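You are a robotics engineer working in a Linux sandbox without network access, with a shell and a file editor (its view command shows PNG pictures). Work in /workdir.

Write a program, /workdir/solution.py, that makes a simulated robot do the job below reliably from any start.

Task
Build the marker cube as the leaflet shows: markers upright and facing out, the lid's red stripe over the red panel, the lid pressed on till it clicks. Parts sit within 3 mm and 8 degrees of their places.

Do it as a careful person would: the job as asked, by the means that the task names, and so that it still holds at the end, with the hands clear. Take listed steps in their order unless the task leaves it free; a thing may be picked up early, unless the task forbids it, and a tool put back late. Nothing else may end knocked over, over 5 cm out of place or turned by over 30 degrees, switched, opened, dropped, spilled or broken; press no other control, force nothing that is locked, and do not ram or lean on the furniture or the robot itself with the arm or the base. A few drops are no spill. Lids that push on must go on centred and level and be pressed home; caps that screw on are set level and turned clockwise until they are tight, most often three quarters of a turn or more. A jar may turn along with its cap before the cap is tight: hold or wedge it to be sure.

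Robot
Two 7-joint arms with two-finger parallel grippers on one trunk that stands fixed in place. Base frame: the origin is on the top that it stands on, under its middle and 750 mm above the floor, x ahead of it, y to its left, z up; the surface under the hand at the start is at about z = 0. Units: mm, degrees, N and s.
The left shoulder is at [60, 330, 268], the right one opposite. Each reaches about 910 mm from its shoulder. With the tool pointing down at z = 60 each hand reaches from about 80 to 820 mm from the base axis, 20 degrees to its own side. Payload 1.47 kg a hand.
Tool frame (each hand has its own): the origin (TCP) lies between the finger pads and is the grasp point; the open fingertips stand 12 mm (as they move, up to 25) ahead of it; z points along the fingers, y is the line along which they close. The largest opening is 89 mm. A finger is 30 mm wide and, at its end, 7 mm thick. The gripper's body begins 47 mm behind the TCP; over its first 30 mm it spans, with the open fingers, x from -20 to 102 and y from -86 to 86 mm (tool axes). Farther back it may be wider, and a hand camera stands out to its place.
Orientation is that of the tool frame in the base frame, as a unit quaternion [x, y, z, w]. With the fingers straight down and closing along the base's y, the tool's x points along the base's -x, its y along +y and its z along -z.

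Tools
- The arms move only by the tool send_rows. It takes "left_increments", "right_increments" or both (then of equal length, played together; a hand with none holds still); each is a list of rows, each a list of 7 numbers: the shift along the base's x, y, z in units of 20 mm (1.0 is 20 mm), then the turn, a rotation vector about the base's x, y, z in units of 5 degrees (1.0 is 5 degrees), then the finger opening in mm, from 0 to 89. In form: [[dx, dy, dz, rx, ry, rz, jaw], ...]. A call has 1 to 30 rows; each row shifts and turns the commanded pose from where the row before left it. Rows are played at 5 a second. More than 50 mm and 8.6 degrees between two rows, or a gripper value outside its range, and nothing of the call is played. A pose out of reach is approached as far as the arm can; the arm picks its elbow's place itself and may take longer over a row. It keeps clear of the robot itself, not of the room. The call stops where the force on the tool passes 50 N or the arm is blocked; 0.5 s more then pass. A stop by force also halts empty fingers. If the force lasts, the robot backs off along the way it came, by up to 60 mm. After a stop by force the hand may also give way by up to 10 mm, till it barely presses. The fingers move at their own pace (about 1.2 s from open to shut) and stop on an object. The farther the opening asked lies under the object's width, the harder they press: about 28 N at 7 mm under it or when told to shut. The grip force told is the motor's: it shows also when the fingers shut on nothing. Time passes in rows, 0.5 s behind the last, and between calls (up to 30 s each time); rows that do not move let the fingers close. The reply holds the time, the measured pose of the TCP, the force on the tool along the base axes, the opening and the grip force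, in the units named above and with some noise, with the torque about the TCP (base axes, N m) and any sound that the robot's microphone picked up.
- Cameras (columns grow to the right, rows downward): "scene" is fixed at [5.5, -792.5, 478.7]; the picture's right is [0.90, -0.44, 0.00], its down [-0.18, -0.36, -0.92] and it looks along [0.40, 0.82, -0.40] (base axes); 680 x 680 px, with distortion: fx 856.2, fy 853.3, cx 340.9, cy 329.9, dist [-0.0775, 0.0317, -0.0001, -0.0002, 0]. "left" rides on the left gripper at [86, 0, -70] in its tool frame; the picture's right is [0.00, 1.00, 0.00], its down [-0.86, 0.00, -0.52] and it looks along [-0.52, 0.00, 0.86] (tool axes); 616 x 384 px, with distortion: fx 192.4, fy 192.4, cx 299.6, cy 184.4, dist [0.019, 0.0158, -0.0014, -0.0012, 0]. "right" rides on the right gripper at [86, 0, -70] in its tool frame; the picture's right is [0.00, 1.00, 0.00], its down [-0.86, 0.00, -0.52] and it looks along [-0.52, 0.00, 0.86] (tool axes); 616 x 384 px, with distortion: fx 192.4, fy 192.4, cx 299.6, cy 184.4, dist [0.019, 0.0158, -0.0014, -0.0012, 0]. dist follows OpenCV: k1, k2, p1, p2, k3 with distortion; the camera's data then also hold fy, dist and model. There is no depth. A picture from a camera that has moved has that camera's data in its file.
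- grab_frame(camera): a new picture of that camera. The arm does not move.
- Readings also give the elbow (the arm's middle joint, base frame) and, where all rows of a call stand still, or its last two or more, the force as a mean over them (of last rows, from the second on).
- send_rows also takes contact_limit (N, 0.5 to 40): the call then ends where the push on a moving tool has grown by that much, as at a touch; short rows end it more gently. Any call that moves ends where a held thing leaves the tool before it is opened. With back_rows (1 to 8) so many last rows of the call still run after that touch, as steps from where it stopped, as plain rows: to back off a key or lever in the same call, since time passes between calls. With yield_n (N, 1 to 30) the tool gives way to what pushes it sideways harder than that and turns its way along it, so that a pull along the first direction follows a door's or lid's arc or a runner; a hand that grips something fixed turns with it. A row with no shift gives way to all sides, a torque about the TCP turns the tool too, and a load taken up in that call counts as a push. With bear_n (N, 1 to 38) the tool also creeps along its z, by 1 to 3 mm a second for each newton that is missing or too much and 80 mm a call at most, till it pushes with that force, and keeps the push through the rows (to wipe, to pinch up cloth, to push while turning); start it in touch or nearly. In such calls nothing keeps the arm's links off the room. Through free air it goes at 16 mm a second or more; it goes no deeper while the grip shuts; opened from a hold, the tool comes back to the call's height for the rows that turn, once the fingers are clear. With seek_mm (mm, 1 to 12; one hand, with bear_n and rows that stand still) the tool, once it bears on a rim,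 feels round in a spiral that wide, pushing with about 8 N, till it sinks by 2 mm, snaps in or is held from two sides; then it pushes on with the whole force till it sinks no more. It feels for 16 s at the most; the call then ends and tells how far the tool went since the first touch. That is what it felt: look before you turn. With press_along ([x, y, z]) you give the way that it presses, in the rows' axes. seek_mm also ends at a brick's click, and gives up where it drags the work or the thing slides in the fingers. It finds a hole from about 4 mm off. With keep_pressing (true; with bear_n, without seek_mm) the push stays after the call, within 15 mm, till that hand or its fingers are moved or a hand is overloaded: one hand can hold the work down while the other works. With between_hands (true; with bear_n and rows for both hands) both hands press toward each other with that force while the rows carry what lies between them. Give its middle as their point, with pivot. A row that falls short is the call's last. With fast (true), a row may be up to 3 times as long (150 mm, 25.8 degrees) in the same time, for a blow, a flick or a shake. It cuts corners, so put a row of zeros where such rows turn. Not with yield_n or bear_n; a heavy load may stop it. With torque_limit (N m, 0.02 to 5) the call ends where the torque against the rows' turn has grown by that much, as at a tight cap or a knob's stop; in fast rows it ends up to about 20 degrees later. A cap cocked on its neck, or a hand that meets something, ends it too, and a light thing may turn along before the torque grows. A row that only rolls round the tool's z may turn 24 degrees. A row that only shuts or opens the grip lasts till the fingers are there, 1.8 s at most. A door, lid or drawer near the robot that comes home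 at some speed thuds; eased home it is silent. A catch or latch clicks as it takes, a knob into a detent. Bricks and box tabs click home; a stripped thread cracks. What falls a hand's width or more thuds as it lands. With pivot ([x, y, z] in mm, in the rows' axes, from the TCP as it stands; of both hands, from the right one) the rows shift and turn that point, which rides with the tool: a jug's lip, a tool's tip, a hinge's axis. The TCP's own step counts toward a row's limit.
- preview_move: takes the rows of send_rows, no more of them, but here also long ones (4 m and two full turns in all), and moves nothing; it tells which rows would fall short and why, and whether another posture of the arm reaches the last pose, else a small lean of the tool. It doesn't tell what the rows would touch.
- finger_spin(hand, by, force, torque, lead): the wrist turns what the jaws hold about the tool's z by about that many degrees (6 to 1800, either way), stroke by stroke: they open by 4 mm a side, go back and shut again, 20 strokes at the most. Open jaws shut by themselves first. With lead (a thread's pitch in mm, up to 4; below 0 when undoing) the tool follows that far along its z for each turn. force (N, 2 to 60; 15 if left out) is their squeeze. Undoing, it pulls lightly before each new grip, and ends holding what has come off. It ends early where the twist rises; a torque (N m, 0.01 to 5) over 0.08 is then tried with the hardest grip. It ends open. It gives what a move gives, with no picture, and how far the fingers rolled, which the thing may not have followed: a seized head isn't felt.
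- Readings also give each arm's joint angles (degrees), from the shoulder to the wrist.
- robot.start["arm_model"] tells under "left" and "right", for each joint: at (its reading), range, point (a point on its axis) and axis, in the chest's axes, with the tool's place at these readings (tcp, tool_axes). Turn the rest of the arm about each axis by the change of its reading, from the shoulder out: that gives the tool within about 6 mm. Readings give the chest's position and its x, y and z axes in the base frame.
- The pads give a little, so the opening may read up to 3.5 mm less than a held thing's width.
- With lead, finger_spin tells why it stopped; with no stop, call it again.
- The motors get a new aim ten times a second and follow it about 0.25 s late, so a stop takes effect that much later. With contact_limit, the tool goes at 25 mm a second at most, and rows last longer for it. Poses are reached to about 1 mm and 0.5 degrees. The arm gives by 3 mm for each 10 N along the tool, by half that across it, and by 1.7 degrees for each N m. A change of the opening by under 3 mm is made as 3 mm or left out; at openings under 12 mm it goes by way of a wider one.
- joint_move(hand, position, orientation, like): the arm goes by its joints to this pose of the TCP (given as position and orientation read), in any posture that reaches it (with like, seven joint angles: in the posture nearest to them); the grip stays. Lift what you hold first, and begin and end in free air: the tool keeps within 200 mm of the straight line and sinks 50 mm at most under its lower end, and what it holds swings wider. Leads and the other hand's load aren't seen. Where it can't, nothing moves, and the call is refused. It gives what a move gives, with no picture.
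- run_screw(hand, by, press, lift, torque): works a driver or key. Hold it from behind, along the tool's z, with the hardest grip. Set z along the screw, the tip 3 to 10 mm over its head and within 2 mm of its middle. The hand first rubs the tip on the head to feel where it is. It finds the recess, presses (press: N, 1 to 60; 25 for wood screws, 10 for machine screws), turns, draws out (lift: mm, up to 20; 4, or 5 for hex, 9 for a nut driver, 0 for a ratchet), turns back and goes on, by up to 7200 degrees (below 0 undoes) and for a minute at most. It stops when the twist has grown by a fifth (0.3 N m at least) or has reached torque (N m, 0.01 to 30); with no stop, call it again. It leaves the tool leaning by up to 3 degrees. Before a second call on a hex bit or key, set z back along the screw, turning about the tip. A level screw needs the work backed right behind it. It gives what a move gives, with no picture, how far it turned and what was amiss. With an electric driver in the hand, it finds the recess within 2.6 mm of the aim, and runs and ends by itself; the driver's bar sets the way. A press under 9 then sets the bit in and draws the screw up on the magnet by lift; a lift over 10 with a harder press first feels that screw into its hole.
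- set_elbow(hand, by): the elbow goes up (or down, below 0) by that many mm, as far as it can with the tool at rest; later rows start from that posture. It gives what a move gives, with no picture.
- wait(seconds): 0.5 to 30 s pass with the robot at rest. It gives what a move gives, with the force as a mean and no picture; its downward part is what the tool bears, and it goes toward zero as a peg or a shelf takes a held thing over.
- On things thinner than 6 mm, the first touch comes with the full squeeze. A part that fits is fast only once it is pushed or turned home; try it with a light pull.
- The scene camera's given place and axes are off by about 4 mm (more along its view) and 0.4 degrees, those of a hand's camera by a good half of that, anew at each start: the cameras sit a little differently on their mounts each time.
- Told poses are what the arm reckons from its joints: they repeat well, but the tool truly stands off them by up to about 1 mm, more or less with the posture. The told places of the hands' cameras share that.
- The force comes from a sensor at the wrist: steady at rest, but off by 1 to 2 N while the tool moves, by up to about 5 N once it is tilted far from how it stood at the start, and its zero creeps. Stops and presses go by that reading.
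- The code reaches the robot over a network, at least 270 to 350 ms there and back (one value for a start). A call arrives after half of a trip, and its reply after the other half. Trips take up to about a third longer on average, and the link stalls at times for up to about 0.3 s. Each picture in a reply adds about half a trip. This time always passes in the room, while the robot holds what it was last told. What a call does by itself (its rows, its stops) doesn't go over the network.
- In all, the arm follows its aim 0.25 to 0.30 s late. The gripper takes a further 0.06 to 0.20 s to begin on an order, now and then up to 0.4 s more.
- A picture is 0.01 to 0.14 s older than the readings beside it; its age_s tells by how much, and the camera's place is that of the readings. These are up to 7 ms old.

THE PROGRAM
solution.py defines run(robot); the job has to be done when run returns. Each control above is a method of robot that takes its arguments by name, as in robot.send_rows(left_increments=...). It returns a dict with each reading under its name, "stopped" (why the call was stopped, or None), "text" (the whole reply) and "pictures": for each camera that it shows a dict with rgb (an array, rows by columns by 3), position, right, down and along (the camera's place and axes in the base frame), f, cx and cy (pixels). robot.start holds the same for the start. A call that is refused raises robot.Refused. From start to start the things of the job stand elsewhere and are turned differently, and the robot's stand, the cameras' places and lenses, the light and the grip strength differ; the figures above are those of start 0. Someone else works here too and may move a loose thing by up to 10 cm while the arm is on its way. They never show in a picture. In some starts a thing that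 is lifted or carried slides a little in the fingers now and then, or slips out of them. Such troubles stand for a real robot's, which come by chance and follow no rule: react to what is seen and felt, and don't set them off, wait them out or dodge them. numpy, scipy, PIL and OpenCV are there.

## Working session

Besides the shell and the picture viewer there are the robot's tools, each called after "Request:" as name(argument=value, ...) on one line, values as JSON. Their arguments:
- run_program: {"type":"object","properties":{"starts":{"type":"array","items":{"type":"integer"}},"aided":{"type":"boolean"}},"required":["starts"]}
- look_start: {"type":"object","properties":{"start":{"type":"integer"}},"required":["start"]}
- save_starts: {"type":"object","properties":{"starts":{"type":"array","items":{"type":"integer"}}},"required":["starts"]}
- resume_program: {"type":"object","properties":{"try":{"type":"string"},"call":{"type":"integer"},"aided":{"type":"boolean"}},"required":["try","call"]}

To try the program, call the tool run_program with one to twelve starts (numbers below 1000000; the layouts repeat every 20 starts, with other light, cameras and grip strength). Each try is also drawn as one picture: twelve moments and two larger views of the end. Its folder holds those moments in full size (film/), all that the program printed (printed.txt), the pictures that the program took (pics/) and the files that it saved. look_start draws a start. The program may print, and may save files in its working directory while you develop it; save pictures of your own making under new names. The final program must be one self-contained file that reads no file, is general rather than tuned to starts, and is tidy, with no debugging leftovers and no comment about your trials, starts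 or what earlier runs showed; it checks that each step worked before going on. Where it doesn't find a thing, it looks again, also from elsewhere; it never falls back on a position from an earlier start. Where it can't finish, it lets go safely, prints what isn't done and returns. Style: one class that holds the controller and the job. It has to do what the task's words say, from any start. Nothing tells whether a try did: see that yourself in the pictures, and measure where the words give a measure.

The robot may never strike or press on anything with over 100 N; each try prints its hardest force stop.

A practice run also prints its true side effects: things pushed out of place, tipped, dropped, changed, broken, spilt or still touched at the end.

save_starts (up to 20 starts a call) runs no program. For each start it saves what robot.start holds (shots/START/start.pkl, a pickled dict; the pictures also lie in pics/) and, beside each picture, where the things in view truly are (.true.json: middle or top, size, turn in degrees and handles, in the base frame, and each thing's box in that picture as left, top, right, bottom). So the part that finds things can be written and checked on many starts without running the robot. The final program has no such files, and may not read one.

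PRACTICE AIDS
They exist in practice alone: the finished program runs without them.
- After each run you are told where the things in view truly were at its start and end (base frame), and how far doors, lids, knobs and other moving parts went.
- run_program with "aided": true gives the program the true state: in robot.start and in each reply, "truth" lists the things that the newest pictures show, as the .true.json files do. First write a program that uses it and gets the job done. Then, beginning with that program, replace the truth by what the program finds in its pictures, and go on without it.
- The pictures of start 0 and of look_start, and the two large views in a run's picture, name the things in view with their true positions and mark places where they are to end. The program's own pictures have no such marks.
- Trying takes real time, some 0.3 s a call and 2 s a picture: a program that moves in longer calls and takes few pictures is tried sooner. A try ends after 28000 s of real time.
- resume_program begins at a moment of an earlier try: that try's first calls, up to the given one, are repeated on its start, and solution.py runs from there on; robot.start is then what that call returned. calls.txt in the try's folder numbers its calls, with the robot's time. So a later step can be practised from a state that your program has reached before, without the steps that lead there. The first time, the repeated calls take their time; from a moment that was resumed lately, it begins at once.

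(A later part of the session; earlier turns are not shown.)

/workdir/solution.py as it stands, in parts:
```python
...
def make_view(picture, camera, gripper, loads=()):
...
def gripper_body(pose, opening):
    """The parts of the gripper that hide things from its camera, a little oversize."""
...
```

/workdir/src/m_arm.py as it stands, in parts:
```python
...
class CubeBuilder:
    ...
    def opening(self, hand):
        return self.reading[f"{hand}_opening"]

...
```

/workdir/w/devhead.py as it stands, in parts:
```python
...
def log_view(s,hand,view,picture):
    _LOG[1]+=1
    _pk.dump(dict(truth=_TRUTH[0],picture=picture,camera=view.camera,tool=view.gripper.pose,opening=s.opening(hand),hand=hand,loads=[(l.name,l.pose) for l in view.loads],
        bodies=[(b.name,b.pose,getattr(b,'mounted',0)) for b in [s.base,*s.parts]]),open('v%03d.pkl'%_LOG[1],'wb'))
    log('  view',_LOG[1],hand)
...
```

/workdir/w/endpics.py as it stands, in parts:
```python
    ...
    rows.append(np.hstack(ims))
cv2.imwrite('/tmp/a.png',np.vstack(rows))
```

```bash
cd /workdir && sed -n 1,480p solution.py
```

```text
"""Builds the marker cube with two arms, guided by the hand cameras.

Units are mm, degrees and N. A pose is a 4 x 4 matrix in the robot's base frame.
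"""
from contextlib import suppress
from itertools import cycle, product
from types import SimpleNamespace

import cv2
import numpy as np
from scipy.spatial.transform import Rotation


# ---------------------------------------------------------------- poses

UP = np.array([0.0, 0.0, 1.0])


def shift(x=0.0, y=0.0, z=0.0):
    pose = np.eye(4)
    pose[:3, 3] = x, y, z
    return pose


def turn(x=0.0, y=0.0, z=0.0):
    """The pose that turns by a rotation vector."""
    pose = np.eye(4)
    pose[:3, :3] = Rotation.from_rotvec([x, y, z], degrees=True).as_matrix()
    return pose


def raised(pose, height):
    return shift(z=height) @ pose


def inverse(pose):
    result = np.eye(4)
    result[:3, :3] = pose[:3, :3].T
    result[:3, 3] = -pose[:3, 3] @ pose[:3, :3]
    return result


def apply(pose, points):
    return np.asarray(points, float) @ pose[:3, :3].T + pose[:3, 3]


def nudged(pose, step):
    """The pose shifted by step[:3] and turned about its origin by step[3:], in base axes."""
    result = turn(*step[3:]) @ pose
    result[:3, 3] = pose[:3, 3] + step[:3]
    return result


def step_between(start, end):
    """The step with which nudged() takes start to end."""
    rotation = Rotation.from_matrix(end[:3, :3] @ start[:3, :3].T)
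    return np.r_[end[:3, 3] - start[:3, 3], rotation.as_rotvec(degrees=True)]


def wrap(angle, period=360.0):
    return (angle + period / 2) % period - period / 2


def bearing(vector):
    return np.degrees(np.arctan2(vector[1], vector[0]))


def heading(angle):
    return np.array([np.cos(np.radians(angle)), np.sin(np.radians(angle)), 0.0])


def tilt(pose):
    return np.degrees(np.arccos(np.clip(pose[2, 2], -1, 1)))


def grounded(pose):
    """The pose put level on the table."""
    return shift(*pose[:2, 3]) @ turn(z=bearing(pose[:, 0]))


def unit(vectors):
    return vectors / np.maximum(np.linalg.norm(vectors, axis=-1, keepdims=True), 1e-9)


def gap(a, b):
    """The level distance between two poses."""
    return np.linalg.norm(a[:2, 3] - b[:2, 3])


def tool_pose(position, yaw, pitch=0.0):
    """Fingers down, the camera looking toward yaw; a pitch swings the fingers that way too."""
    return shift(*position) @ turn(z=yaw) @ turn(y=180 - pitch)


def tool_yaw(pose):
    return bearing(pose[:, 1]) - 90


# ---------------------------------------------------------------- shapes of the parts

GROUND, RED, GREEN, BLUE, YELLOW, DARK, LIGHT, UNSURE = range(8)


def box(colour, centre, size):
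    return SimpleNamespace(colour=colour, centre=np.array(centre, float), half=np.array(size) / 2, bore=None)


def tube(colour, centre, diameter, height, bore=0.0):
    """An upright cylinder, hollow if it has a bore."""
    half = np.array([diameter, diameter, height]) / 2
    return SimpleNamespace(colour=colour, centre=np.array(centre, float), half=half, bore=bore / 2)


def spaced(half, spacing):
    count = max(1, round(2 * half / spacing))
    return ((np.arange(count) + 0.5) / count * 2 - 1) * half


def solid_edges(solid, spacing):
    """Points on a solid's edges, each followed by the edge's direction."""
    rows = []
    if solid.bore is None:
        for along in range(3):
            if solid.half[along] < 0.2:
                continue
            across = [axis for axis in range(3) if axis != along]
            for signs in product(*[(-1, 1) if solid.half[axis] > 0.2 else (0,) for axis in across]):
                for place in spaced(solid.half[along], spacing):
                    offset = np.eye(3)[along] * place
                    offset[across] = solid.half[across] * signs
                    rows.append([*(solid.centre + offset), *np.eye(3)[along]])
        return rows
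    for radius, end in product({solid.half[0], solid.bore} - {0}, (-1, 1) if solid.half[2] > 0.2 else (0,)):
        for angle in spaced(180, min(30, np.degrees(spacing / radius))):
            rows.append([*(solid.centre + radius * heading(angle) + end * solid.half[2] * UP), *heading(angle + 90)])
    return rows


def shape(solids, spacing=2.0):
    edges = np.array([row for solid in solids if solid.colour != UNSURE for row in solid_edges(solid, spacing)])
    low = np.min([solid.centre - solid.half for solid in solids], axis=0)
    high = np.max([solid.centre + solid.half for solid in solids], axis=0)
    return SimpleNamespace(solids=solids, edges=edges.reshape(-1, 6), spacing=spacing, low=low, high=high)


def box_corners(body_shape):
    return list(product(*zip(body_shape.low, body_shape.high)))


def marker(centre, across, up, side, rows):
    """A black square with white cells, printed on a face."""
    across, up = np.array(across, float), np.array(up, float)
    out, face, cell = np.cross(across, up), np.abs(across + up), side / 6
    solids = [box(DARK, centre, face * side + 0.02 * np.abs(out))]
    for row, column in product(range(4), repeat=2):
        if rows[row][column] == "1":
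            middle = centre + cell * ((column - 1.5) * across + (1.5 - row) * up)
            solids.append(box(LIGHT, middle, face * cell + 0.04 * np.abs(out)))
    return solids


def placed(solids, pose):
    """Copies of solids at a pose that is turned by quarter turns about z."""
    return [SimpleNamespace(colour=solid.colour, centre=apply(pose, solid.centre), bore=solid.bore,
                            half=abs(pose[:3, :3]) @ solid.half) for solid in solids]


DECK = 14.5            # height of the base plate, on which weights and posts stand
SILL_TOP = 18.5        # height of the coloured sills, on which the panels stand
ROD_TOP = 102.0
ROD_PITCH = 46.0       # rods, sills and panels lie this far from the middle
RING_PITCH = 18.0
POST_LENGTH = 80.0
PANEL_WIDTH, PANEL_HEIGHT = 82.0, 74.0
LID_PLATE, LID_HEIGHT, LID_KNOB = 8.0, 21.0, 48.0
BOARD = 8.0            # thickness of the kitting boards

SIDES = {RED: 0, BLUE: 90, GREEN: 180, YELLOW: 270}    # each side's turn from the red one, which faces -y
CORNERS = list(product((-1, 1), repeat=2))
RINGS = {(-1, -1): YELLOW, (-1, 1): YELLOW, (1, 1): DARK, (1, -1): UNSURE}
MARKERS = {RED: ("0111", "0000", "1111", "0011"), GREEN: ("0111", "0101", "0001", "1011"),
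           BLUE: ("1001", "1100", "1010", "1110"), YELLOW: ("1101", "0011", "1100", "1001")}


def base_shape(parts=()):
    """The base with the given parts in their seats."""
    solids = [box(LIGHT, (0, 0, DECK / 2), (110, 110, DECK))]
    for colour, side in SIDES.items():
        centre = ROD_PITCH * heading(side - 90) + UP * (DECK + SILL_TOP) / 2
        solids.append(box(colour, centre, (*((18, 73) if side % 180 else (73, 18)), SILL_TOP - DECK)))
    for (x, y), colour in RINGS.items():
        solids.append(tube(colour, (x * RING_PITCH, y * RING_PITCH, DECK + 3), 28.7, 6, 22.9))
        solids.append(tube(UNSURE, (x * ROD_PITCH, y * ROD_PITCH, (DECK + ROD_TOP) / 2), 5, ROD_TOP - DECK))
    return shape(solids + [solid for part in parts for solid in placed(part.shape.solids, part.seat)])


def weight_shape(colour):
    return shape([tube(colour, (0, 0, 12.3), 21.2, 24.6), tube(colour, (0, 0, 32), 13.2, 15.2)], 1.5)


def post_shape():
    solids = [box(DARK, (x * 5.75, y * 5.75, POST_LENGTH / 2), (5.9, 5.9, POST_LENGTH)) for x, y in CORNERS]
    return shape(solids + [box(DARK, (0, 0, POST_LENGTH / 2), (8.7, 8.7, POST_LENGTH))], 1.5)


def panel_shape(colour):
    """A panel stands on its origin; its marker faces -y."""
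    middle = np.array([0, -2, PANEL_HEIGHT / 2])
    return shape([box(colour, (0, 0, PANEL_HEIGHT / 2), (PANEL_WIDTH, 4, PANEL_HEIGHT)),
                  box(LIGHT, middle, (46.4, 0.01, 46.4)),
                  *marker(middle, (1, 0, 0), UP, 36, MARKERS[colour])])


def lid_shape():
    """The lid lies on its origin; its stripe is toward -y."""
    solids = [box(LIGHT, (0, 0, LID_PLATE / 2), (110, 110, LID_PLATE)),
              box(LIGHT, (0, 0, LID_HEIGHT / 2), (LID_KNOB, LID_KNOB, LID_HEIGHT)),
              box(RED, (0, -44, LID_PLATE), (64, 16, 0.02)),
              *marker(UP * LID_HEIGHT, (1, 0, 0), (0, 1, 0), 37.4, ("1011", "0000", "0110", "1111"))]
    holes = [tube(DARK, (x * ROD_PITCH, y * ROD_PITCH, LID_PLATE), 5.5, 0.02) for x, y in CORNERS]
    return shape(solids + holes)


def holder_shape(kind):
    """The peg or the pair of rails that keeps a part upright on its board."""
    if kind == "post":
        return shape([tube(DARK, (0, 0, 7), 5, 14)])
    return shape([box(DARK, (0, side * 4.7, 7), (60, 4, 14)) for side in (-1, 1)])


# How each kind of part is taken from the top: its width there, the fingertips' height over its foot, the opening to
# come down with, the turns of the hand that fit it and the greatest pitch with which it can be put in; how far over
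# its seat it first meets the cube, below which height it has gone in, and whether it may feel round for its seat.
KINDS = {"weight": SimpleNamespace(width=14, tips=27, opening=28, turns=range(0, 360, 15), pitch=20,
                                   entry=6, home=2.5, seeks=True),
         "post": SimpleNamespace(width=18, tips=52, opening=32, turns=range(0, 360, 90), pitch=20,
                                 entry=ROD_TOP - DECK, home=25, seeks=False),
         "panel": SimpleNamespace(width=4, tips=46, opening=22, turns=(0, 180), pitch=35,
                                  entry=DECK + POST_LENGTH - SILL_TOP, home=25, seeks=False),
         "lid": SimpleNamespace(width=LID_KNOB, tips=LID_PLATE + 1.5, opening=66, turns=range(0, 360, 90), pitch=0,
                                entry=ROD_TOP - DECK - POST_LENGTH, home=3.5, seeks=True)}

# How a part that lies is taken from the side: its width there, how far from its foot the fingers grip, and how far
# their tips pass its axis.
SIDE_GRIPS = {"weight": SimpleNamespace(width=22, height=12, past=6),
              "post": SimpleNamespace(width=18, height=25, past=5),
              "panel": SimpleNamespace(width=PANEL_WIDTH, height=PANEL_HEIGHT / 2, past=2.5)}


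def make_base():
    return SimpleNamespace(name="base", kind="base", colour=None, shape=base_shape(), pose=None, lost=True, sought=[])


def make_parts():
    """The parts in the order in which they go in, each with its seat in the base."""
    metals, parts = {YELLOW: "brass", DARK: "steel"}, []

    def add(name, kind, colour, part_shape, seat):
        parts.append(SimpleNamespace(name=name, kind=kind, colour=colour, shape=part_shape, seat=seat, pose=None,
                                     number=len(parts), lost=True, fallen=False, mounted=False, attempts=0,
                                     failures=[], sought=[]))

    for (x, y), ring in RINGS.items():
        if ring in metals:
            seat = shift(x * RING_PITCH, y * RING_PITCH, DECK)
            add(f"{metals[ring]} weight", "weight", ring, weight_shape(ring), seat)
    for x, y in CORNERS:
        add("corner post", "post", DARK, post_shape(), shift(x * ROD_PITCH, y * ROD_PITCH, DECK))
    for name, colour in (("yellow", YELLOW), ("green", GREEN), ("blue", BLUE), ("red", RED)):
        seat = turn(z=SIDES[colour]) @ shift(0, -ROD_PITCH, SILL_TOP)
        add(f"{name} panel", "panel", colour, panel_shape(colour), seat)
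    add("lid", "lid", None, lid_shape(), shift(z=DECK + POST_LENGTH))
    return parts


# ---------------------------------------------------------------- cameras and rays

def project(view, points, camera=None):
    """The pixels at which a view sees points; those behind or far beside it go far outside."""
    local = apply(inverse(view.camera if camera is None else camera), points)
    depth = np.maximum(local[..., 2], 1e-3)
    x, y = np.clip(local[..., 0] / depth, -3, 3), np.clip(local[..., 1] / depth, -3, 3)
    k1, k2, p1, p2, k3 = view.dist
    r2 = x * x + y * y
    gain = 1 + r2 * (k1 + r2 * (k2 + r2 * k3))
    pixels = np.stack([x * gain + 2 * p1 * x * y + p2 * (r2 + 2 * x * x),
                       y * gain + 2 * p2 * x * y + p1 * (r2 + 2 * y * y)], -1) * view.focal + view.centre
    pixels[(local[..., 2] < 5) | (r2 > 5)] = -1000
    return pixels


def in_picture(view, pixels, margin):
    size = np.array(view.rgb.shape[1::-1])
    return np.all((pixels >= margin) & (pixels <= size - 1 - margin), axis=-1)


def sample(image, pixels):
    """The image's values at an array of pixels, interpolated; zero outside."""
    flat = pixels.reshape(-1, 2).astype(np.float32)
    padded = np.resize(flat, (len(flat) // 256 + 1, 256, 2))
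    values = cv2.remap(image, padded, None, cv2.INTER_LINEAR)
    return values.reshape(-1, *image.shape[2:])[:len(flat)].reshape(pixels.shape[:-1] + image.shape[2:])


def slab_span(origin, rays, low, high):
    first, second = (low - origin) / rays, (high - origin) / rays
    return np.minimum(first, second).max(-1), np.maximum(first, second).min(-1)


def circle_span(origin, rays, radius):
    a = rays[:, 0] ** 2 + rays[:, 1] ** 2
    b = rays[:, :2] @ origin[:2]
    square = b * b - a * (origin[:2] @ origin[:2] - radius ** 2)
    root = np.sqrt(np.maximum(square, 0))
    return np.where(square > 0, (-b - root) / a, np.inf), (-b + root) / a


def first_hit(solid, origin, rays):
    """How far each ray goes till it meets a solid."""
    origin = origin - solid.centre
    if solid.bore is None:
        near, far = slab_span(origin, rays, -solid.half, solid.half)
    else:
        near, far = slab_span(origin[2:], rays[:, 2:], -solid.half[2], solid.half[2])
        enter, leave = circle_span(origin, rays, solid.half[0])
        near, far = np.maximum(near, enter), np.minimum(far, leave)
        if solid.bore:
            enter, leave = circle_span(origin, rays, solid.bore)
            near = np.where((enter < near) & (near < leave), leave, near)
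    return np.where((near < far) & (near > 0), near, np.inf)


def cast(bodies, origin, rays):
    """For each ray: the distance, the colour and the index of the body that it meets first."""
    distance, colour, owner = np.full(len(rays), np.inf), np.full(len(rays), GROUND), np.full(len(rays), -1)
    for index, body in enumerate(bodies):
        start = apply(inverse(body.pose), origin)
        local = rays @ body.pose[:3, :3] + 1e-12
        near, far = slab_span(start, local, body.shape.low, body.shape.high)
        chosen = np.flatnonzero((near < far) & (far > 0))
        for solid in body.shape.solids if len(chosen) else ():
            hit = first_hit(solid, start, local[chosen])
            closer = hit < distance[chosen]
            won = chosen[closer]
            distance[won], colour[won], owner[won] = hit[closer], solid.colour, index
    return distance, colour, owner


def pixel_rays(view, pixels):
    matrix = np.array([[view.focal[0], 0, view.centre[0]], [0, view.focal[1], view.centre[1]], [0, 0, 1]])
    flat = cv2.undistortPoints(pixels.reshape(-1, 1, 2).astype(float), matrix, view.dist).reshape(-1, 2)
    return unit(np.c_[flat, np.ones(len(flat))]) @ view.camera[:3, :3].T


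def told_camera(picture):
    pose = shift(*picture["position"])
    pose[:3, :3] = Rotation.from_matrix(np.array([picture[axis] for axis in ("right", "down", "along")]).T).as_matrix()
    return pose


# ---------------------------------------------------------------- colours

def ramp(values, low, high):
    return np.clip((values - low) / (high - low), 0, 1)


def table_colour(view):
    """The colour of the bare table, which is the brightest large thing below the camera."""
    rows, columns = np.mgrid[2:int(view.centre[1]) + 20:4, 2:view.rgb.shape[1]:4]
    rays = pixel_rays(view, np.stack([columns, rows], -1))
    colours = view.rgb[rows, columns].reshape(-1, 3)
    ground = view.camera[:3, 3] - rays * (view.camera[2, 3] / np.minimum(rays[:, 2], -1e-3))[:, None]
    below = (abs(ground[:, 0] - 300) < 220) & (abs(ground[:, 1]) < 700)
    plain = colours.min(1) > 0.65 * colours.max(1)
    colours = colours[below & plain] if (below & plain).sum() > 200 else colours
    brightness = colours.mean(1)
    return np.median(colours[brightness > 0.8 * np.percentile(brightness, 95)], axis=0)


def colour_maps(view):
    """For each pixel, how well it matches each colour, from 0 to 1."""
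    red, green, blue = np.moveaxis(cv2.GaussianBlur(view.rgb, (0, 0), 0.6) / table_colour(view), -1, 0)
    top = np.maximum(np.maximum(red, green), blue)
    scale = top + 0.08
    maps = np.zeros(top.shape + (8,), np.float32)
    maps[..., RED] = ramp((red - np.maximum(green, blue)) / scale, 0.18, 0.42)
    maps[..., GREEN] = ramp((green - np.maximum(red, blue)) / scale, 0.05, 0.2)
    maps[..., BLUE] = ramp((blue - np.maximum(red, green)) / scale, 0.15, 0.31)
    maps[..., YELLOW] = ramp((np.minimum(red, green) - blue) / scale, 0.1, 0.32)
    plain = 1 - maps.max(-1)
    maps[..., DARK] = plain * ramp(-top, -0.62, -0.15)
    maps[..., LIGHT] = plain * ramp(top, 0.35, 0.9)
    return maps


def colours_at(view, pixels):
    return np.concatenate([sample(half, pixels) for half in view.maps], axis=-1)


def make_view(picture, camera, gripper, loads=()):
    view = SimpleNamespace(rgb=picture["rgb"].astype(np.float32), camera=camera, gripper=gripper, loads=loads,
                           focal=np.array([picture["f"], picture.get("fy", picture["f"])]),
                           centre=np.array([picture["cx"], picture["cy"]]),
                           dist=np.array(picture.get("dist", np.zeros(5)), float))
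    maps = colour_maps(view)
    view.maps = [np.ascontiguousarray(maps[..., :4]), np.ascontiguousarray(maps[..., 4:])]
    rows, columns = np.mgrid[2:maps.shape[0]:4, 2:maps.shape[1]:4]
    owner = cast([gripper, *loads], camera[:3, 3], pixel_rays(view, np.stack([columns, rows], -1)))[2]
    view.hidden = cv2.resize((owner >= 0).reshape(rows.shape).astype(np.float32), maps.shape[1::-1])
    return view


# ---------------------------------------------------------------- fitting shapes to pictures

def side_lines(body, origin):
    """Points on the lines where the sight from origin grazes the body's cylinders."""
    rows = [np.empty((0, 6))]
    for solid in body.shape.solids:
        offset = (apply(inverse(body.pose), origin) - solid.centre)[:2]
        if solid.bore is None or solid.half[2] < 4 or np.linalg.norm(offset) <= solid.half[0]:
            continue
        spread = np.degrees(np.arccos(solid.half[0] / np.linalg.norm(offset)))
        for sign, height in product((-1, 1), spaced(solid.half[2], body.shape.spacing)):
            point = solid.centre + solid.half[0] * heading(bearing(offset) + sign * spread) + height * UP
            rows.append([[*point, *UP]])
    return np.vstack(rows)


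def outline(view, body, others):
    """The body's edges that part two colours in this view."""
    origin = view.camera[:3, 3]
    edges = np.vstack([body.shape.edges, side_lines(body, origin)])
    edges = edges[in_picture(view, project(view, apply(body.pose, edges[:, :3])), 5)]
    points = apply(body.pose, edges[:, :3])
    rays, reach = unit(points - origin), np.linalg.norm(points - origin, axis=1)
    across = np.cross(rays, edges[:, 3:] @ body.pose[:3, :3].T)
    length, across = np.linalg.norm(across, axis=1), unit(across)
    offsets = np.array([-0.05, 0.05, -1.3, 1.3]) / view.focal[0]
    probes = unit(rays + offsets[:, None, None] * across).reshape(-1, 3)
    bodies = [body, view.gripper, *view.loads, *others]
    distance, colour, owner = (found.reshape(4, -1) for found in cast(bodies, origin, probes))
    keep = (((owner[:2] == 0) & (abs(distance[:2] - reach) < 1.5)).any(0) & (distance[:2].min(0) > reach - 1.5)
            & (colour[0] != colour[1]) & (colour[:2] == colour[2:]).all(0) & (colour != UNSURE).all(0)
            & (colour[0] + colour[1] != LIGHT + GROUND) & (length > 0.25))
    points, across = points[keep], across[keep]
    pixels = project(view, points)
    along = unit(project(view, points + 0.1 * edges[keep, 3:] @ body.pose[:3, :3].T) - pixels)
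    normals = along[:, ::-1] * [1, -1]
    normals *= np.sign(np.sum(normals * (project(view, points + 0.1 * across) - pixels), axis=1))[:, None]
    return SimpleNamespace(view=view, local=edges[keep, :3], normals=normals, before=colour[0, keep],
                           after=colour[1, keep])


def match_edges(edges, pixels, reach):
    """Looks across each expected edge for its change of colour; sets target and weight."""
    steps = np.arange(-reach - 2, reach + 2.01, 0.5)
    each, along = np.arange(len(pixels)), edges.normals[:, ::-1] * [1, -1]
    line = pixels[:, None] + steps[:, None] * edges.normals[:, None]
    strips = line + np.array([-1, 0, 1])[:, None, None, None] * along[:, None]
    colours = colours_at(edges.view, strips).mean(0)
    colours[..., LIGHT] *= 0.5
    level = colours[each, :, edges.after] - colours[each, :, edges.before]
    change = (level[:, 4:] - level[:, :-4])[:, 2:-2]
    best = np.argmax(change * (1 - 0.3 * (steps[4:-4] / reach) ** 2), axis=1)
    strength, best = change[each, best], best + 4
    rgb = sample(edges.view.rgb, strips).mean(0)
    profile = np.einsum("nsc,nc->ns", rgb, rgb[each, best + 3] - rgb[each, best - 3])
    slope = np.zeros_like(profile)
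    slope[:, 1:-1] = profile[:, 2:] - profile[:, :-2]
    best += np.argmax(slope[each[:, None], best[:, None] + np.arange(-2, 3)], axis=1) - 2
    left, middle, right = (slope[each, best + step] for step in (-1, 0, 1))
    peak = np.clip((right - left) / (2 * np.maximum(2 * middle - left - right, 1e-6)), -1, 1)
    edges.target = pixels + (steps[best] + 0.5 * peak)[:, None] * edges.normals
    edges.weight = ramp(strength, 0.08, 0.3) * in_picture(edges.view, edges.target, 3)


def edge_errors(edges, pose, camera=None):
    pixels = project(edges.view, apply(pose, edges.local), camera)
    return np.sum((pixels - edges.target) * edges.normals, axis=1)
```

```bash
cd /workdir && sed -n 480,976p solution.py
```

```text
def robust_solve(errors, weights, values, spreads, tolerance):
    """Gauss-Newton with outliers cut off; spreads say how far each value may be from zero."""
    free = np.flatnonzero(spreads)
    for _ in range(4):
        current = errors(values)
        slopes = np.stack([(errors(values + 0.01 * np.eye(len(values))[k]) - current) / 0.01 for k in free], 1)
        trust = weights / (1 + (current / tolerance) ** 2) ** 2
        prior = 1 / spreads[free] ** 2
        values = values.copy()
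        values[free] -= np.linalg.solve(slopes.T * trust @ slopes + np.diag(prior),
                                        slopes.T * trust @ current + prior * values[free])
    return values


def fit(body, views, others, spreads, reaches=(5, 3, 2, 1.5), frame=None):
    """Moves a body till its outline lies on the pictures' edges.

    spreads say how freely it may shift along and turn about the axes of frame.
    Returns the moved body, with the share of its outline that was found as its score.
    """
    frame = shift(*body.pose[:3, 3]) if frame is None else frame
    values, spreads = np.zeros(6), np.array(spreads, float)

    def pose_at(step):
        return frame @ nudged(np.eye(4), step) @ inverse(frame) @ body.pose

    def errors(step):
        return np.concatenate([edge_errors(edges, pose_at(step)) for edges in found])

    moved = SimpleNamespace(**vars(body))
    moved.score, moved.seen = 0.0, 0
    for reach in reaches:
        found = [edges for edges in (outline(view, moved, others) for view in views) if len(edges.local)]
        moved.seen = sum(len(edges.local) for edges in found)
        if moved.seen < 10:
            moved.score = 0.0
            break
        for edges in found:
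            match_edges(edges, project(edges.view, apply(moved.pose, edges.local)), reach)
        weights = np.concatenate([edges.weight for edges in found])
        values = robust_solve(errors, weights, values, spreads, 0.6 * reach)
        moved.pose = pose_at(values)
        moved.score = float(np.mean((weights > 0.2) & (abs(errors(values)) < 1.3)))
    return moved


def height_evidence(body, view, others):
    """How well the picture shows those edges of a body that would shift if it were higher or lower."""
    edges = outline(view, body, others)
    if not len(edges.local):
        return 0.0
    points = apply(body.pose, edges.local)
    pixels = project(view, points)
    telling = np.sum((project(view, points - UP) - pixels) * edges.normals, axis=1) ** 2
    match_edges(edges, pixels, 1)
    return np.sum(telling * edges.weight / (1 + edge_errors(edges, body.pose) ** 2)) / (telling.sum() + 0.3)


def fit_camera(body, views, others):
    """The correction of the camera's place that makes views of a level body agree, and the body's pose.

    Each view may also be shifted a little, since the arm stands off its told pose.
    """
    told = [view.camera for view in views]
    spreads = np.array([2, 2, 2, 0.25, 0.25, 0.25, 10, 10, 0, 0, 0, 10, *[0.4] * 3 * len(views)])
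    values = np.zeros(len(spreads))

    def cameras(step):
        correction = nudged(np.eye(4), step[:6])
        return [shift(*off) @ camera @ correction for camera, off in zip(told, step[12:].reshape(-1, 3))]

    def errors(step):
        pose = nudged(body.pose, step[6:12])
        return np.concatenate([edge_errors(edges, pose, camera) for edges, camera in zip(found, cameras(step))])

    for reach in (6, 4, 3, 2, 1.5):
        moved = SimpleNamespace(shape=body.shape, pose=nudged(body.pose, values[6:12]))
        found = [outline(SimpleNamespace(**{**vars(view), "camera": camera}), moved, others)
                 for view, camera in zip(views, cameras(values))]
        for edges in found:
            match_edges(edges, project(edges.view, apply(moved.pose, edges.local)), reach)
        weights = np.concatenate([edges.weight for edges in found])
        values = robust_solve(errors, 0.2 * weights, values, spreads, 0.6 * reach)
    score = np.mean((weights > 0.2) & (abs(errors(values)) < 1))
    return nudged(np.eye(4), values[:6]), nudged(body.pose, values[6:12]), score


# ---------------------------------------------------------------- the gripper

CAMERA_MOUNT = shift(85.8, 0, -70.7) @ turn(y=-31.1) @ turn(z=90)


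def finger_reach(opening):
    """How far the fingertips stand ahead of the TCP; the fingers swing on links 55 mm long."""
    return np.sqrt(55 ** 2 - (opening / 2 - 8.2) ** 2) - 30


def gripper_body(pose, opening):
    """The parts of the gripper that hide things from its camera, a little oversize."""
    tip, inner = finger_reach(opening), opening / 2 - 1
    solids = [box(UNSURE, (0, 0, -90), (76, 110, 86))]
    for side in (-1, 1):
        solids += [box(UNSURE, (0, side * (inner + 5), tip - 24), (34, 10, 52)),
                   box(UNSURE, (0, side * (inner + 8), tip - 39), (34, 16, 40)),
                   box(UNSURE, (0, side * (inner + 17), tip - 55), (38, 30, 40))]
    return SimpleNamespace(shape=shape(solids), pose=pose)


# ---------------------------------------------------------------- finding parts

CELL = 4.0                                                  # the step of the search grid
BENCH = np.array([[110.0, -600.0], [540.0, 680.0]])         # corners of the ground that is searched
CEILING = 124.0                                             # the height up to which it is searched
SIGHT = 480.0                                               # farther off, a part is too small in a picture
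GLIMPSED = 0.3                                              # the least quality of a fit to a single view
RECOGNISED = 0.38                                           # the same for a search
CONFIRMED = 0.45                                            # the same for several close views
CERTAIN = 0.62                                              # with such a fit, a search ends


def unhidden(view, points):
    """The pixels of points, and which of them are in the picture, near enough and clear of the fingers."""
    pixels = project(view, points)
    near = np.linalg.norm(points - view.camera[:3, 3], axis=-1) < SIGHT
    return pixels, near & in_picture(view, pixels, 1) & (sample(view.hidden, pixels) < 0.5)


def colour_volume(views, low, high):
    """How well the views together show each colour in each cell of a grid: an array by colour, z, x and y."""
    x, y, z = np.arange(low[0], high[0], CELL), np.arange(low[1], high[1], CELL), np.arange(0, CEILING, CELL)
    volume = np.zeros((UNSURE, len(z), len(x), len(y)), np.float32)
    for level, height in enumerate(z):
        cells = np.stack(np.meshgrid(x, y, height, indexing="ij"), -1)[:, :, 0]
        total, count = 0.0, 0.5
        for view in views:
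            pixels, seen = unhidden(view, cells)
            total, count = total + colours_at(view, pixels) * seen[..., None], count + seen
        volume[:, level] = np.moveaxis(total[..., :UNSURE], -1, 0) / count
    return volume


def bare_spots(volume, low):
    """Places within easy reach where the volume shows plain table all round."""
    bare = cv2.blur(volume[LIGHT, 0], (19, 19)) > 0.5
    bare &= cv2.dilate(cv2.blur(volume[DARK, 0], (3, 3)), np.ones((19, 19))) < 0.2
    spots = low + 7 * CELL * np.argwhere(bare[::7, ::7])
    return [shift(x, y) for x, y in spots if 160 < x < 400 and abs(y) < 520]


def depth_in(solid, points):
    """How far points lie inside a solid; below zero they are outside."""
    offset = abs(points - solid.centre)
    if solid.bore is None:
        return (solid.half - offset).min(-1)
    aside = np.linalg.norm(offset[:, :2], axis=1)
    return np.min([solid.half[2] - offset[:, 2], solid.half[0] - aside, aside - (solid.bore or -np.inf)], axis=0)


def grid_in(low, high, spacing):
    axes = [(a + b) / 2 + spaced((b - a) / 2, spacing) for a, b in zip(low, high)]
    return np.array(list(product(*axes)))


def pattern(body):
    """Points that tell a body: (colour, weight, points) for each of its colours and for the air around it."""
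    solids, groups = body.shape.solids, []
    colours = [body.colour] if body.colour else {solid.colour for solid in solids} - {UNSURE}
    for colour in colours:
        inside = []
        for index, solid in enumerate(solids):
            if solid.colour == colour:
                points = grid_in(solid.centre - solid.half, solid.centre + solid.half, CELL)
                keep = depth_in(solid, points) >= 0
                for later in solids[index + 1:]:
                    keep &= (later.colour == colour) | (depth_in(later, points) < -2.5)
                inside += list(points[keep])
        groups += [(colour, 1 / len(colours), np.array(inside))] if inside else []
    if body.colour:
        points = grid_in(body.shape.low - 10, body.shape.high + 10, CELL)
        depth = np.max([depth_in(solid, points) for solid in solids], axis=0)
        groups.append((body.colour, -0.7, points[(depth < -5) & (depth > -10)]))
    chance = np.random.default_rng(0)
    return [(colour, weight, chance.permutation(points)[:150]) for colour, weight, points in groups]


def rests(body):
    """The ways in which a body may rest on the table, a board or the cube, with its middle over the origin."""
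    standing = {"weight": [0], "post": range(0, 90, 30), "panel": range(0, 180, 10)}.get(body.kind, range(0, 360, 8))
    lying = {"weight": range(0, 360, 20), "post": range(0, 180, 8), "panel": range(0, 180, 15)}.get(body.kind, [])
    rotations = [turn(z=yaw) for yaw in standing] + [turn(z=yaw) @ turn(x=90) for yaw in lying]
    if body.kind not in ("base", "weight") and body.pose is not None:
        spins = range(0, 360, 90) if body.kind == "lid" else [0]
        rotations += [turn(z=yaw) @ turn(x=lean) @ turn(z=spin)
                      for yaw, lean, spin in product(range(0, 360, 15), (25, 45, 65), spins)]
    floors = [0, BOARD] + {"base": [], "lid": [ROD_TOP - 4]}.get(body.kind, [SILL_TOP])
    boxes = [apply(rotation, box_corners(body.shape)) for rotation in rotations]
    return [shift(*-corners.mean(0)[:2], floor - corners[:, 2].min()) @ rotation
            for rotation, corners in zip(rotations, boxes) for floor in floors
            if floor + np.ptp(corners[:, 2]) < CEILING]


def candidates(body, volume, low, count):
    """The poses at which the colours in the volume fit a body best, standing, leaning or lying."""
    margin, size = 22, volume.shape[2:]
    padded = np.pad(volume, ((0, 0), (0, 0), (margin, margin), (margin, margin)))
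    poses = rests(body)
    stances = np.digitize([tilt(pose) for pose in poses], (10, 80))
    groups, scores = pattern(body), np.zeros((len(poses), *size), np.float32)
    for score, pose in zip(scores, poses):
        for colour, weight, points in groups:
            cells = np.round(apply(pose, points) / CELL).astype(int) + [margin, margin, 0]
            cells = cells[(cells[:, 2] >= 0) & (cells[:, 2] < volume.shape[1])]
            score += weight / len(cells) * sum(padded[colour, z, x:x + size[0], y:y + size[1]] for x, y, z in cells)
    found = []
    for _ in range(count):
        index, x, y = np.unravel_index(scores.argmax(), scores.shape)
        found.append(shift(*(low + CELL * np.array([x, y]))) @ poses[index])
        scores[stances == stances[index], max(x - 5, 0):x + 6, max(y - 5, 0):y + 6] = -1
    return found


def agreement(body, views, others, unseen=0.0):
    """How well the pictures show the body's colours where it would be seen; unseen is the value if it is hidden."""
    points = apply(body.pose, grid_in(body.shape.low, body.shape.high, max(body.shape.high - body.shape.low) / 12))
    matches = [np.full(5, unseen)]
    for view in views:
        pixels, seen = unhidden(view, points)
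        _, colour, owner = cast([body, *others], view.camera[:3, 3], unit(points[seen] - view.camera[:3, 3]))
        shown = (owner == 0) & (colour == body.colour if body.colour else colour != UNSURE)
        matches.append(colours_at(view, pixels[seen])[np.arange(len(colour)), colour][shown])
    return float(np.mean(np.concatenate(matches)))


def middle(body):
    return apply(body.pose, (body.shape.low + body.shape.high) / 2)


def extent(body):
    return np.linalg.norm(body.shape.high - body.shape.low) / 2


def at(body, pose):
    return SimpleNamespace(**{**vars(body), "pose": pose})


def overlaps(body, others):
    """Whether a good part of a body lies where others are."""
    points = apply(body.pose, pattern(body)[0][2])
    depths = [depth_in(solid, apply(inverse(other.pose), points)) for other in others for solid in other.shape.solids
              if solid.colour != UNSURE and np.linalg.norm(middle(other) - middle(body)) < 150]
    return bool(depths) and np.mean(np.max(depths, axis=0) > -1.5) > 0.3


def can_rest(body):
    """Whether a body is clear of the table, and on edge only as a holder has it."""
    on_edge = body.kind == "panel" and abs(body.pose[2, 1]) < 0.15 and tilt(body.pose) > 15
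    return apply(body.pose, body.shape.edges[:, :3])[:, 2].min() > -7 and not on_edge


def likenesses(body):
    """The poses from which a fit has to start to tell which way round a body is."""
    centre = shift(*(body.shape.low + body.shape.high) / 2)
    standing, lying = tilt(body.pose) < 20, tilt(body.pose) > 70
    spins = {"panel": (0, 180), "post": (0,) if lying else (0, -22, 22, 45)}.get(body.kind, (0,))
    rolls = (0,) if standing else {"weight": (0, 180), "panel": (0, 90, 180, 270)}.get(body.kind, (0,))
    return [body.pose @ centre @ turn(z=spin) @ turn(y=roll) @ inverse(centre) for spin in spins for roll in rolls]


def levelled(body):
    """The pose at which a body rests flat on the table or a board, if it nearly does."""
    upward, centre = body.pose[2, :3], middle(body)
    axis = np.argmax(abs(upward))
    lean = np.degrees(np.cross(body.pose[:3, axis] * np.sign(upward[axis]), UP))
    bottom = centre[2] - (body.shape.high - body.shape.low)[axis] / 2
    floor = BOARD if bottom > BOARD / 2 else 0
    if np.linalg.norm(lean) > (2.5 if body.kind in ("base", "lid") else 6) or abs(bottom - floor) > 4:
        return None
    return shift(*centre + (floor - bottom) * UP) @ turn(*lean) @ shift(*-centre) @ body.pose


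def rated(body, views, others):
    body.quality = body.score * agreement(body, views, others)
    return body


def settled(body, views, others, starts=None):
    """Fits a roughly placed body; its quality, from 0 to 1, says how much the result looks like it."""
    spreads = [10, 10, 6, 3, 3, 10] if len(views) > 1 else [10, 10, 1, 1.5, 1.5, 10]
    fits = [fit(at(body, pose), views, others, spreads, (7, 4, 2.5, 1.5), shift(*middle(body)))
            for pose in starts or [body.pose]]
    body = max((rated(fitted, views, others) for fitted in fits), key=lambda fitted: fitted.quality)
    level = levelled(body)
    if level is None:
        return body
    resting = fit(at(body, level), views, others, [3, 3, 0.5, 0, 0, 3], (2.5, 1.5), shift(*middle(body)))
    return resting if rated(resting, views, others).quality > body.quality - 0.12 else body


def find(body, views, others, volume, low):
    """The body where it fits the pictures best and nothing else is, or None.

    The leaflet is full of pictures of the lid, so more places are tried for it and it has to fit better.
    """
    tries, least = (48, RECOGNISED + 0.15) if body.kind == "lid" else (8, RECOGNISED)
    rough = [at(body, pose) for pose in candidates(body, volume, low, 4 * tries)]
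    found = []
    for guess in [guess for guess in rough if not overlaps(guess, others)][:tries]:
        showing = [view for view in views if unhidden(view, middle(guess)[None])[1][0]]
        showing.sort(key=lambda view: np.linalg.norm(view.camera[:3, 3] - middle(guess)))
        fitted = settled(guess, showing[:1 if body.kind == "base" else 5], others, likenesses(guess))
        if fitted.quality > least and can_rest(fitted) and not overlaps(fitted, others):
            found.append(fitted)
            if fitted.quality > CERTAIN + 0.1:
                break
    return max(found, key=lambda fitted: fitted.quality, default=None)


# ---------------------------------------------------------------- the arms

HANDS = ("left", "right")
OTHER = {"left": "right", "right": "left"}
SIDE = {"left": 1, "right": -1}
SHOULDERS = {hand: np.array([60.0, 330.0 * SIDE[hand], 268.0]) for hand in HANDS}
PARKED = {hand: tool_pose((250, 530 * SIDE[hand], 340), 120 * SIDE[hand]) for hand in HANDS}
VIEWPOINTS = ((330, 400, 300, 90), (300, 380, 220, 180), (330, 200, 220, 90), (330, 130, 240, 0))
SURVEY = {hand: [tool_pose((x, y * SIDE[hand], z), yaw * SIDE[hand]) for x, y, z, yaw in VIEWPOINTS] for hand in HANDS}
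CLEAR_HEIGHT = 128.0        # over everything on the bench, the finished cube included


def azimuth(hand, pose):
    return bearing(pose[:3, 3] - SHOULDERS[hand])


def twist(hand, pose):
    """How far the wrist is rolled from its middle, where the camera is on the side away from the shoulder."""
    return wrap(tool_yaw(pose) - azimuth(hand, pose) - 180)


def route(hand, start, goal, height):
    """Short legs that lead up to a height, across and down, rolling the wrist the way that keeps it off its limit."""
    first, last = (raised(pose, max(0, height - pose[2, 3])) for pose in (start, goal))
    roll = twist(hand, last) - twist(hand, first)
    leans = [turn(z=-tool_yaw(pose)) @ shift(*-pose[:3, 3]) @ pose for pose in (first, last)]
    count = int(max(abs(roll) / 32, gap(first, last) / 135)) + 1
    poses = []
    for share in np.arange(1, count + 1) / count:
        place = shift(*(first[:3, 3] * (1 - share) + last[:3, 3] * share))
        yaw = azimuth(hand, place) + 180 + twist(hand, first) + share * roll
        poses.append(place @ turn(z=yaw) @ nudged(leans[0], share * step_between(*leans)))
    return ([[first]] * int(first[2, 3] > start[2, 3] + 3) + [poses[index:index + 2] for index in range(0, count, 2)]
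            + [[goal]] * int(last[2, 3] > goal[2, 3]))


def strain(hand, pose):
    """How near a pose brings the arm, elbow up, to the ends of its reach and travel or to the other shoulder."""
    along = pose[:3, 2]
    wrist = pose[:3, 3] - 247 * along - SHOULDERS[hand]
    outward = heading(bearing(wrist))
    joint = wrist - 76 * unit(outward - (outward @ along) * along)
    span = np.linalg.norm(joint)
    bend = np.arccos(np.clip((span ** 2 + 360 ** 2 - 298 ** 2) / (2 * span * 360), -1, 1))
    slope = np.arcsin(joint[2] / span) - bend - np.radians(12.4)
    hinge = np.cross(np.cos(slope) * outward + np.sin(slope) * UP, along)
    flex = np.degrees(np.arcsin(np.linalg.norm(hinge)))
    flipped = hinge @ np.cross(UP, outward) < -0.15
    roll = SIDE[hand] * np.degrees(np.arctan2(hinge @ pose[:3, 0], -hinge @ pose[:3, 1]))
    apart = gap(pose @ shift(z=-90), shift(*SHOULDERS[OTHER[hand]]))
    excess = [(145 - span) / 8, (120 - span) / 2, (span - 590) / 20, (span - 625) / 2, (22 - flex) / 4, 4 * flipped,
              (roll - 95) / 15, (-roll - 130) / 10, (abs(roll) - 152) / 2, (205 - apart) / 3]
    return np.maximum(excess, 0).sum() + abs(roll + 50) / 300 + span / 1000


# ---------------------------------------------------------------- choosing grips

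PITCHES = (0, -20, 20, -35, 35, -50, 50)

# How far aside and how much higher a part may be gripped where its neighbours leave no room.
MAKESHIFTS = {"post": [(-10, 6), (10, 6)], "panel": [(-28, 8), (28, 8), (0, 18)]}


def gripper_blocks(grip):
    """The gripper as blocks seen along the fingers, mirrored in y: middle, half sizes and how far ahead they end.

    The first block is the room through which a fingertip shuts.
    """
    inner, tip = grip.opening / 2, finger_reach(grip.opening)
    sweep = (inner + 7 - grip.width / 2) / 2
    return np.array([(0, inner + 7 - sweep, 15, sweep, tip), (0, inner + 7, 15, 7, tip - 13),
                     (0, inner + 22, 15, 17, tip - 37), (0, inner + 34, 15, 14, -35), (0, 0, 30, 53, -47),
                     (90, 0, 16, 15, -58), (55, 0, 25, 7, -80), (-40, 0, 14, 17, -87), (0, 0, 45, 45, -153)])


def body_points(body):
    inside = [grid_in(solid.centre - solid.half, solid.centre + solid.half, 8) for solid in body.shape.solids]
    return apply(body.pose, np.vstack([body.shape.edges[::3, :3], *inside]))


def obstacle_points(hand, bodies):
    """Points all over the bodies, the arms' columns, the other arm's shoulder and the pole between them."""
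    own, other = SHOULDERS[hand], SHOULDERS[OTHER[hand]]
    columns = [place * [1, 1, 0] + radius * heading(angle) + height * UP
               for place, radius, foot in ((own, 62, 0), (other, 62, 0), (other, 108, 180), (UP, 30, 0))
               for angle in range(0, 360, 10) for height in range(foot, 360, 20)]
    return np.vstack([columns, *map(body_points, bodies)])


def clearance(pose, grip, obstacles):
    """How near the gripper comes to obstacles on its way to a pose."""
    blocks = gripper_blocks(grip)
    local = apply(inverse(pose), obstacles)
    local = local[(abs(local[:, :2]) < 125).all(1) & (local[:, 2] < 45)]
    local[:, 1] = abs(local[:, 1])
    aside = (abs(local[:, None, :2] - blocks[:, :2]) - blocks[:, 2:4]).max(-1)
    return np.maximum(aside, local[:, None, 2] - blocks[:, 4]).min(initial=50)


def crowding(pose, grip, obstacles, back):
    """The cost of coming near obstacles, the boards and the clutter behind x = back."""
    corners = apply(pose, [(x + a * wide, b * (y + long), front)
                           for x, y, wide, long, front in gripper_blocks(grip) for a, b in CORNERS])
    beyond = np.max(corners[:, 0] - 0.7 * corners[:, 2]) - back
    room = min(clearance(pose, grip, obstacles), corners[2 * len(CORNERS):, 2].min() - BOARD)
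    return max(0, 12 - room) / 8 + 1.5 * max(0, 4 - room) + 4 * max(0, -room) + max(0, beyond) / 12


def top_grip(part, yaw, pitch=0, aside=0, higher=0):
    """A grip from the top; its pose is the tool's in the part's frame.

    With a makeshift grip a part can't be put in, only moved to where it is easier to take.
    """
    kind = KINDS[part.kind]
    tips = tool_pose(aside * heading(yaw) + UP * (kind.tips + higher + 0.17 * abs(pitch)), yaw, pitch)
    return SimpleNamespace(pose=tips @ shift(z=-finger_reach(kind.width)), width=kind.width, opening=kind.opening,
                           depth=part.shape.high[2] - kind.tips + 0.2 * abs(pitch), spare=4, spin=None,
                           makeshift=abs(pitch) > kind.pitch or higher > 5)


def side_grip(part, spin, roll=0, pitch=0, higher=0):
    """A grip from the side, which leaves the top free for the other hand unless it is makeshift."""
    side, length, on_ends = SIDE_GRIPS[part.kind], part.shape.high[2], roll % 180 != 0
    width, height = (length, length / 2) if on_ends else (side.width, side.height + higher)
    tips = (turn(z=spin) @ tool_pose((0, -side.past, height), -90, 90) @ turn(z=roll)
            @ shift(x=0.2 * pitch, z=-0.17 * abs(pitch)) @ turn(y=pitch))
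    return SimpleNamespace(pose=tips @ shift(z=-finger_reach(width)), width=width, opening=min(89, width + 13),
                           depth=part.shape.high[1] + side.past + 0.2 * abs(pitch), spare=side.past, spin=spin,
                           makeshift=on_ends or pitch != 0 or higher != 0)


def needs_laying(part):
    """A panel that has fallen may stand on any edge; it is laid flat, and its face looked at as it is handed over."""
    return part.kind == "panel" and part.fallen


def rest_pose(part, grip):
    """How a part that was taken with a grip is set down over the origin."""
    if grip.spin is not None:
        return shift(*-middle(part)[:2]) @ part.pose
    return turn(x=30) if needs_laying(part) else np.eye(4)


def grips(part):
    """The grips with which the fingers point roughly down on a part as it rests."""
    kind, found = KINDS[part.kind], []
    if tilt(part.pose) < 45 or part.kind not in SIDE_GRIPS:
        places = [(0, 6 if needs_laying(part) else 0), *MAKESHIFTS.get(part.kind, [])]
        pitches = {"lid": PITCHES[:3], "panel": PITCHES[:5]}.get(part.kind, PITCHES)
        found += [top_grip(part, yaw, pitch, *place) for yaw, pitch, place in product(kind.turns, pitches, places)]
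    if tilt(part.pose) > 25 and part.kind in SIDE_GRIPS:
        spin = min(kind.turns, key=lambda spin: (part.pose @ side_grip(part, spin).pose)[2, 2])
        found += [side_grip(part, spin, roll, pitch) for roll, pitch in product(range(0, 360, 90), PITCHES)]
        found += [side_grip(part, spin, roll, higher=30) for roll in (0, 180) if part.kind == "post"]
    return [grip for grip in found if tilt(part.pose @ grip.pose) > 125]


def meeting(giver, part, grip, base):
    """Where a part is handed over, leaning toward the other hand and away from the base; and that hand's grip."""
    spin = (0 if giver == "left" else 180) - grip.spin
    place = max((shift(270, y * SIDE[giver], 160) for y in (0, 120)), key=lambda place: gap(place, base.pose))
    return place @ turn(x=45 * SIDE[giver]) @ turn(z=spin), top_grip(part, 180 - spin, higher=2)


def seat_turns(part):
    """The turns about its own axis with which a part fits its seat."""
    return KINDS[part.kind].turns if part.kind in ("weight", "post") else (0,)


# ---------------------------------------------------------------- the controller and the job

ATTEMPTS = 12               # for each part
NUDGES = np.array([(0, 0), (0, 0), (1, 0), (-1, 0), (0, 1), (0, -1)])       # where a part is tried, round its seat

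# The views of the base on which a camera is calibrated: the wrist's roll, how far ahead the hand is and how high.
CALIBRATION = ((-120, 20, 300), (-90, 60, 145), (-30, 10, 145), (30, 60, 145), (90, 10, 145), (100, 40, 300))
```

```bash
cd /workdir && grep -n -A3 "view = make_view(picture, camera, gripper_body" src/*.py; ls runs/033_start422/pics | tr '\n' ' '
```

```text
src/m_arm.py:142:        view = make_view(picture, camera, gripper_body(tool, self.opening(hand)), loads)
src/m_arm.py-143-        log_view(self, hand, view, picture)  #dev
src/m_arm.py-144-        return view
src/m_arm.py-145-
000_left.json 000_left.png 000_right.json 000_right.png 000_scene.json 000_scene.png 008_left.json 008_left.png 013_left.json 013_left.png 016_left.json 016_left.png 019_left.json 019_left.png 025_right.json 025_right.png 030_right.json 030_right.png 033_right.json 033_right.png 037_right.json 037_right.png 039_right.json 039_right.png 043_right.json 043_right.png 049_right.json 049_right.png 056_right.json 056_right.png 061_right.json 061_right.png 064_right.json 064_right.png 077_left.json 077_left.png 081_left.json 081_left.png 087_left.json 087_left.png 093_left.json 093_left.png 097_left.json 097_left.png 101_left.json 101_left.png 106_left.json 106_left.png 110_left.json 110_left.png 119_left.json 119_left.png 122_left.json 122_left.png 128_left.json 128_left.png 133_left.json 133_left.png 136_left.json 136_left.png 148_left.json 148_left.png 151_left.json 151_left.png 158_left.json 158_left.png 162_left.json 162_left.png 166_left.json 166_left.png 175_left.json 175_left.png 178_left.json 178_left.png 183_left.json 183_left.png 189_left.json 189_left.png 192_left.json 192_left.png 202_left.json 202_left.png 204_left.json 204_left.png 210_left.json 210_left.png 214_left.json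 214_left.png 217_left.json 217_left.png 226_left.json 226_left.png 228_left.json 228_left.png 234_left.json 234_left.png 238_left.json 238_left.png 242_left.json 242_left.png 250_left.json 250_left.png 252_left.json 252_left.png 258_left.json 258_left.png 261_left.json 261_left.png 264_left.json 264_left.png 273_left.json 273_left.png 275_left.json 275_left.png 281_left.json 281_left.png 290_right.json 290_right.png 294_right.json 294_right.png 303_right.json 303_right.png 305_right.json 305_right.png 311_right.json 311_right.png 315_right.json 315_right.png 318_right.json 318_right.png 322_right.json 322_right.png 329_right.json 329_right.png 332_right.json 332_right.png 342_right.json 342_right.png 344_right.json 344_right.png 349_right.json 349_right.png 355_right.json 355_right.png 358_right.json 358_right.png 369_right.json 369_right.png 372_right.json 372_right.png 377_right.json 377_right.png 381_right.json 381_right.png 384_right.json 384_right.png 395_right.json 395_right.png 397_right.json 397_right.png 402_right.json 402_right.png 406_right.json 406_right.png 409_right.json 409_right.png 417_right.json 417_right.png 419_right.json 419_right.png 428_right.json 428_right.png 
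```

```bash
cd /workdir && python - <<'E'
import cv2,numpy as np
ims=[]
for n in (303,305,311,315,318,322):
    im=cv2.imread(f'runs/033_start422/pics/{n}_right.png'); im=(255*(im/255.)**.7).astype(np.uint8)
    cv2.putText(im,str(n),(3,14),0,.5,(0,0,255),1); ims.append(im)
cv2.imwrite('/tmp/a.png',np.vstack([np.hstack(ims[i:i+2]) for i in (0,2,4)]))
s=open('src/m_arm.py').read()
old="""        view = make_view(picture, camera, gripper_body(tool, self.opening(hand)), loads)
        log_view(self, hand, view, picture)  #dev
        return view
"""
new="""        view = make_view(picture, camera, gripper_body(tool, self.opening(hand)), loads)  #dev
        log_view(self, hand, view, picture)  #dev
        return view  #dev
        return make_view(picture, camera, gripper_body(tool, self.opening(hand)), loads)
"""
assert old in s
open('src/m_arm.py','w').write(s.replace(old,new))
E
python w/build.py final && diff w/final_033.py solution.py; python -m pyflakes solution.py 2>&1 | head
```

```text
1584 lines
1104,1105c1104
<         view = make_view(picture, camera, gripper_body(tool, self.opening(hand)), loads)
<         return view
---
>         return make_view(picture, camera, gripper_body(tool, self.opening(hand)), loads)
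python3.13: No module named pyflakes
```

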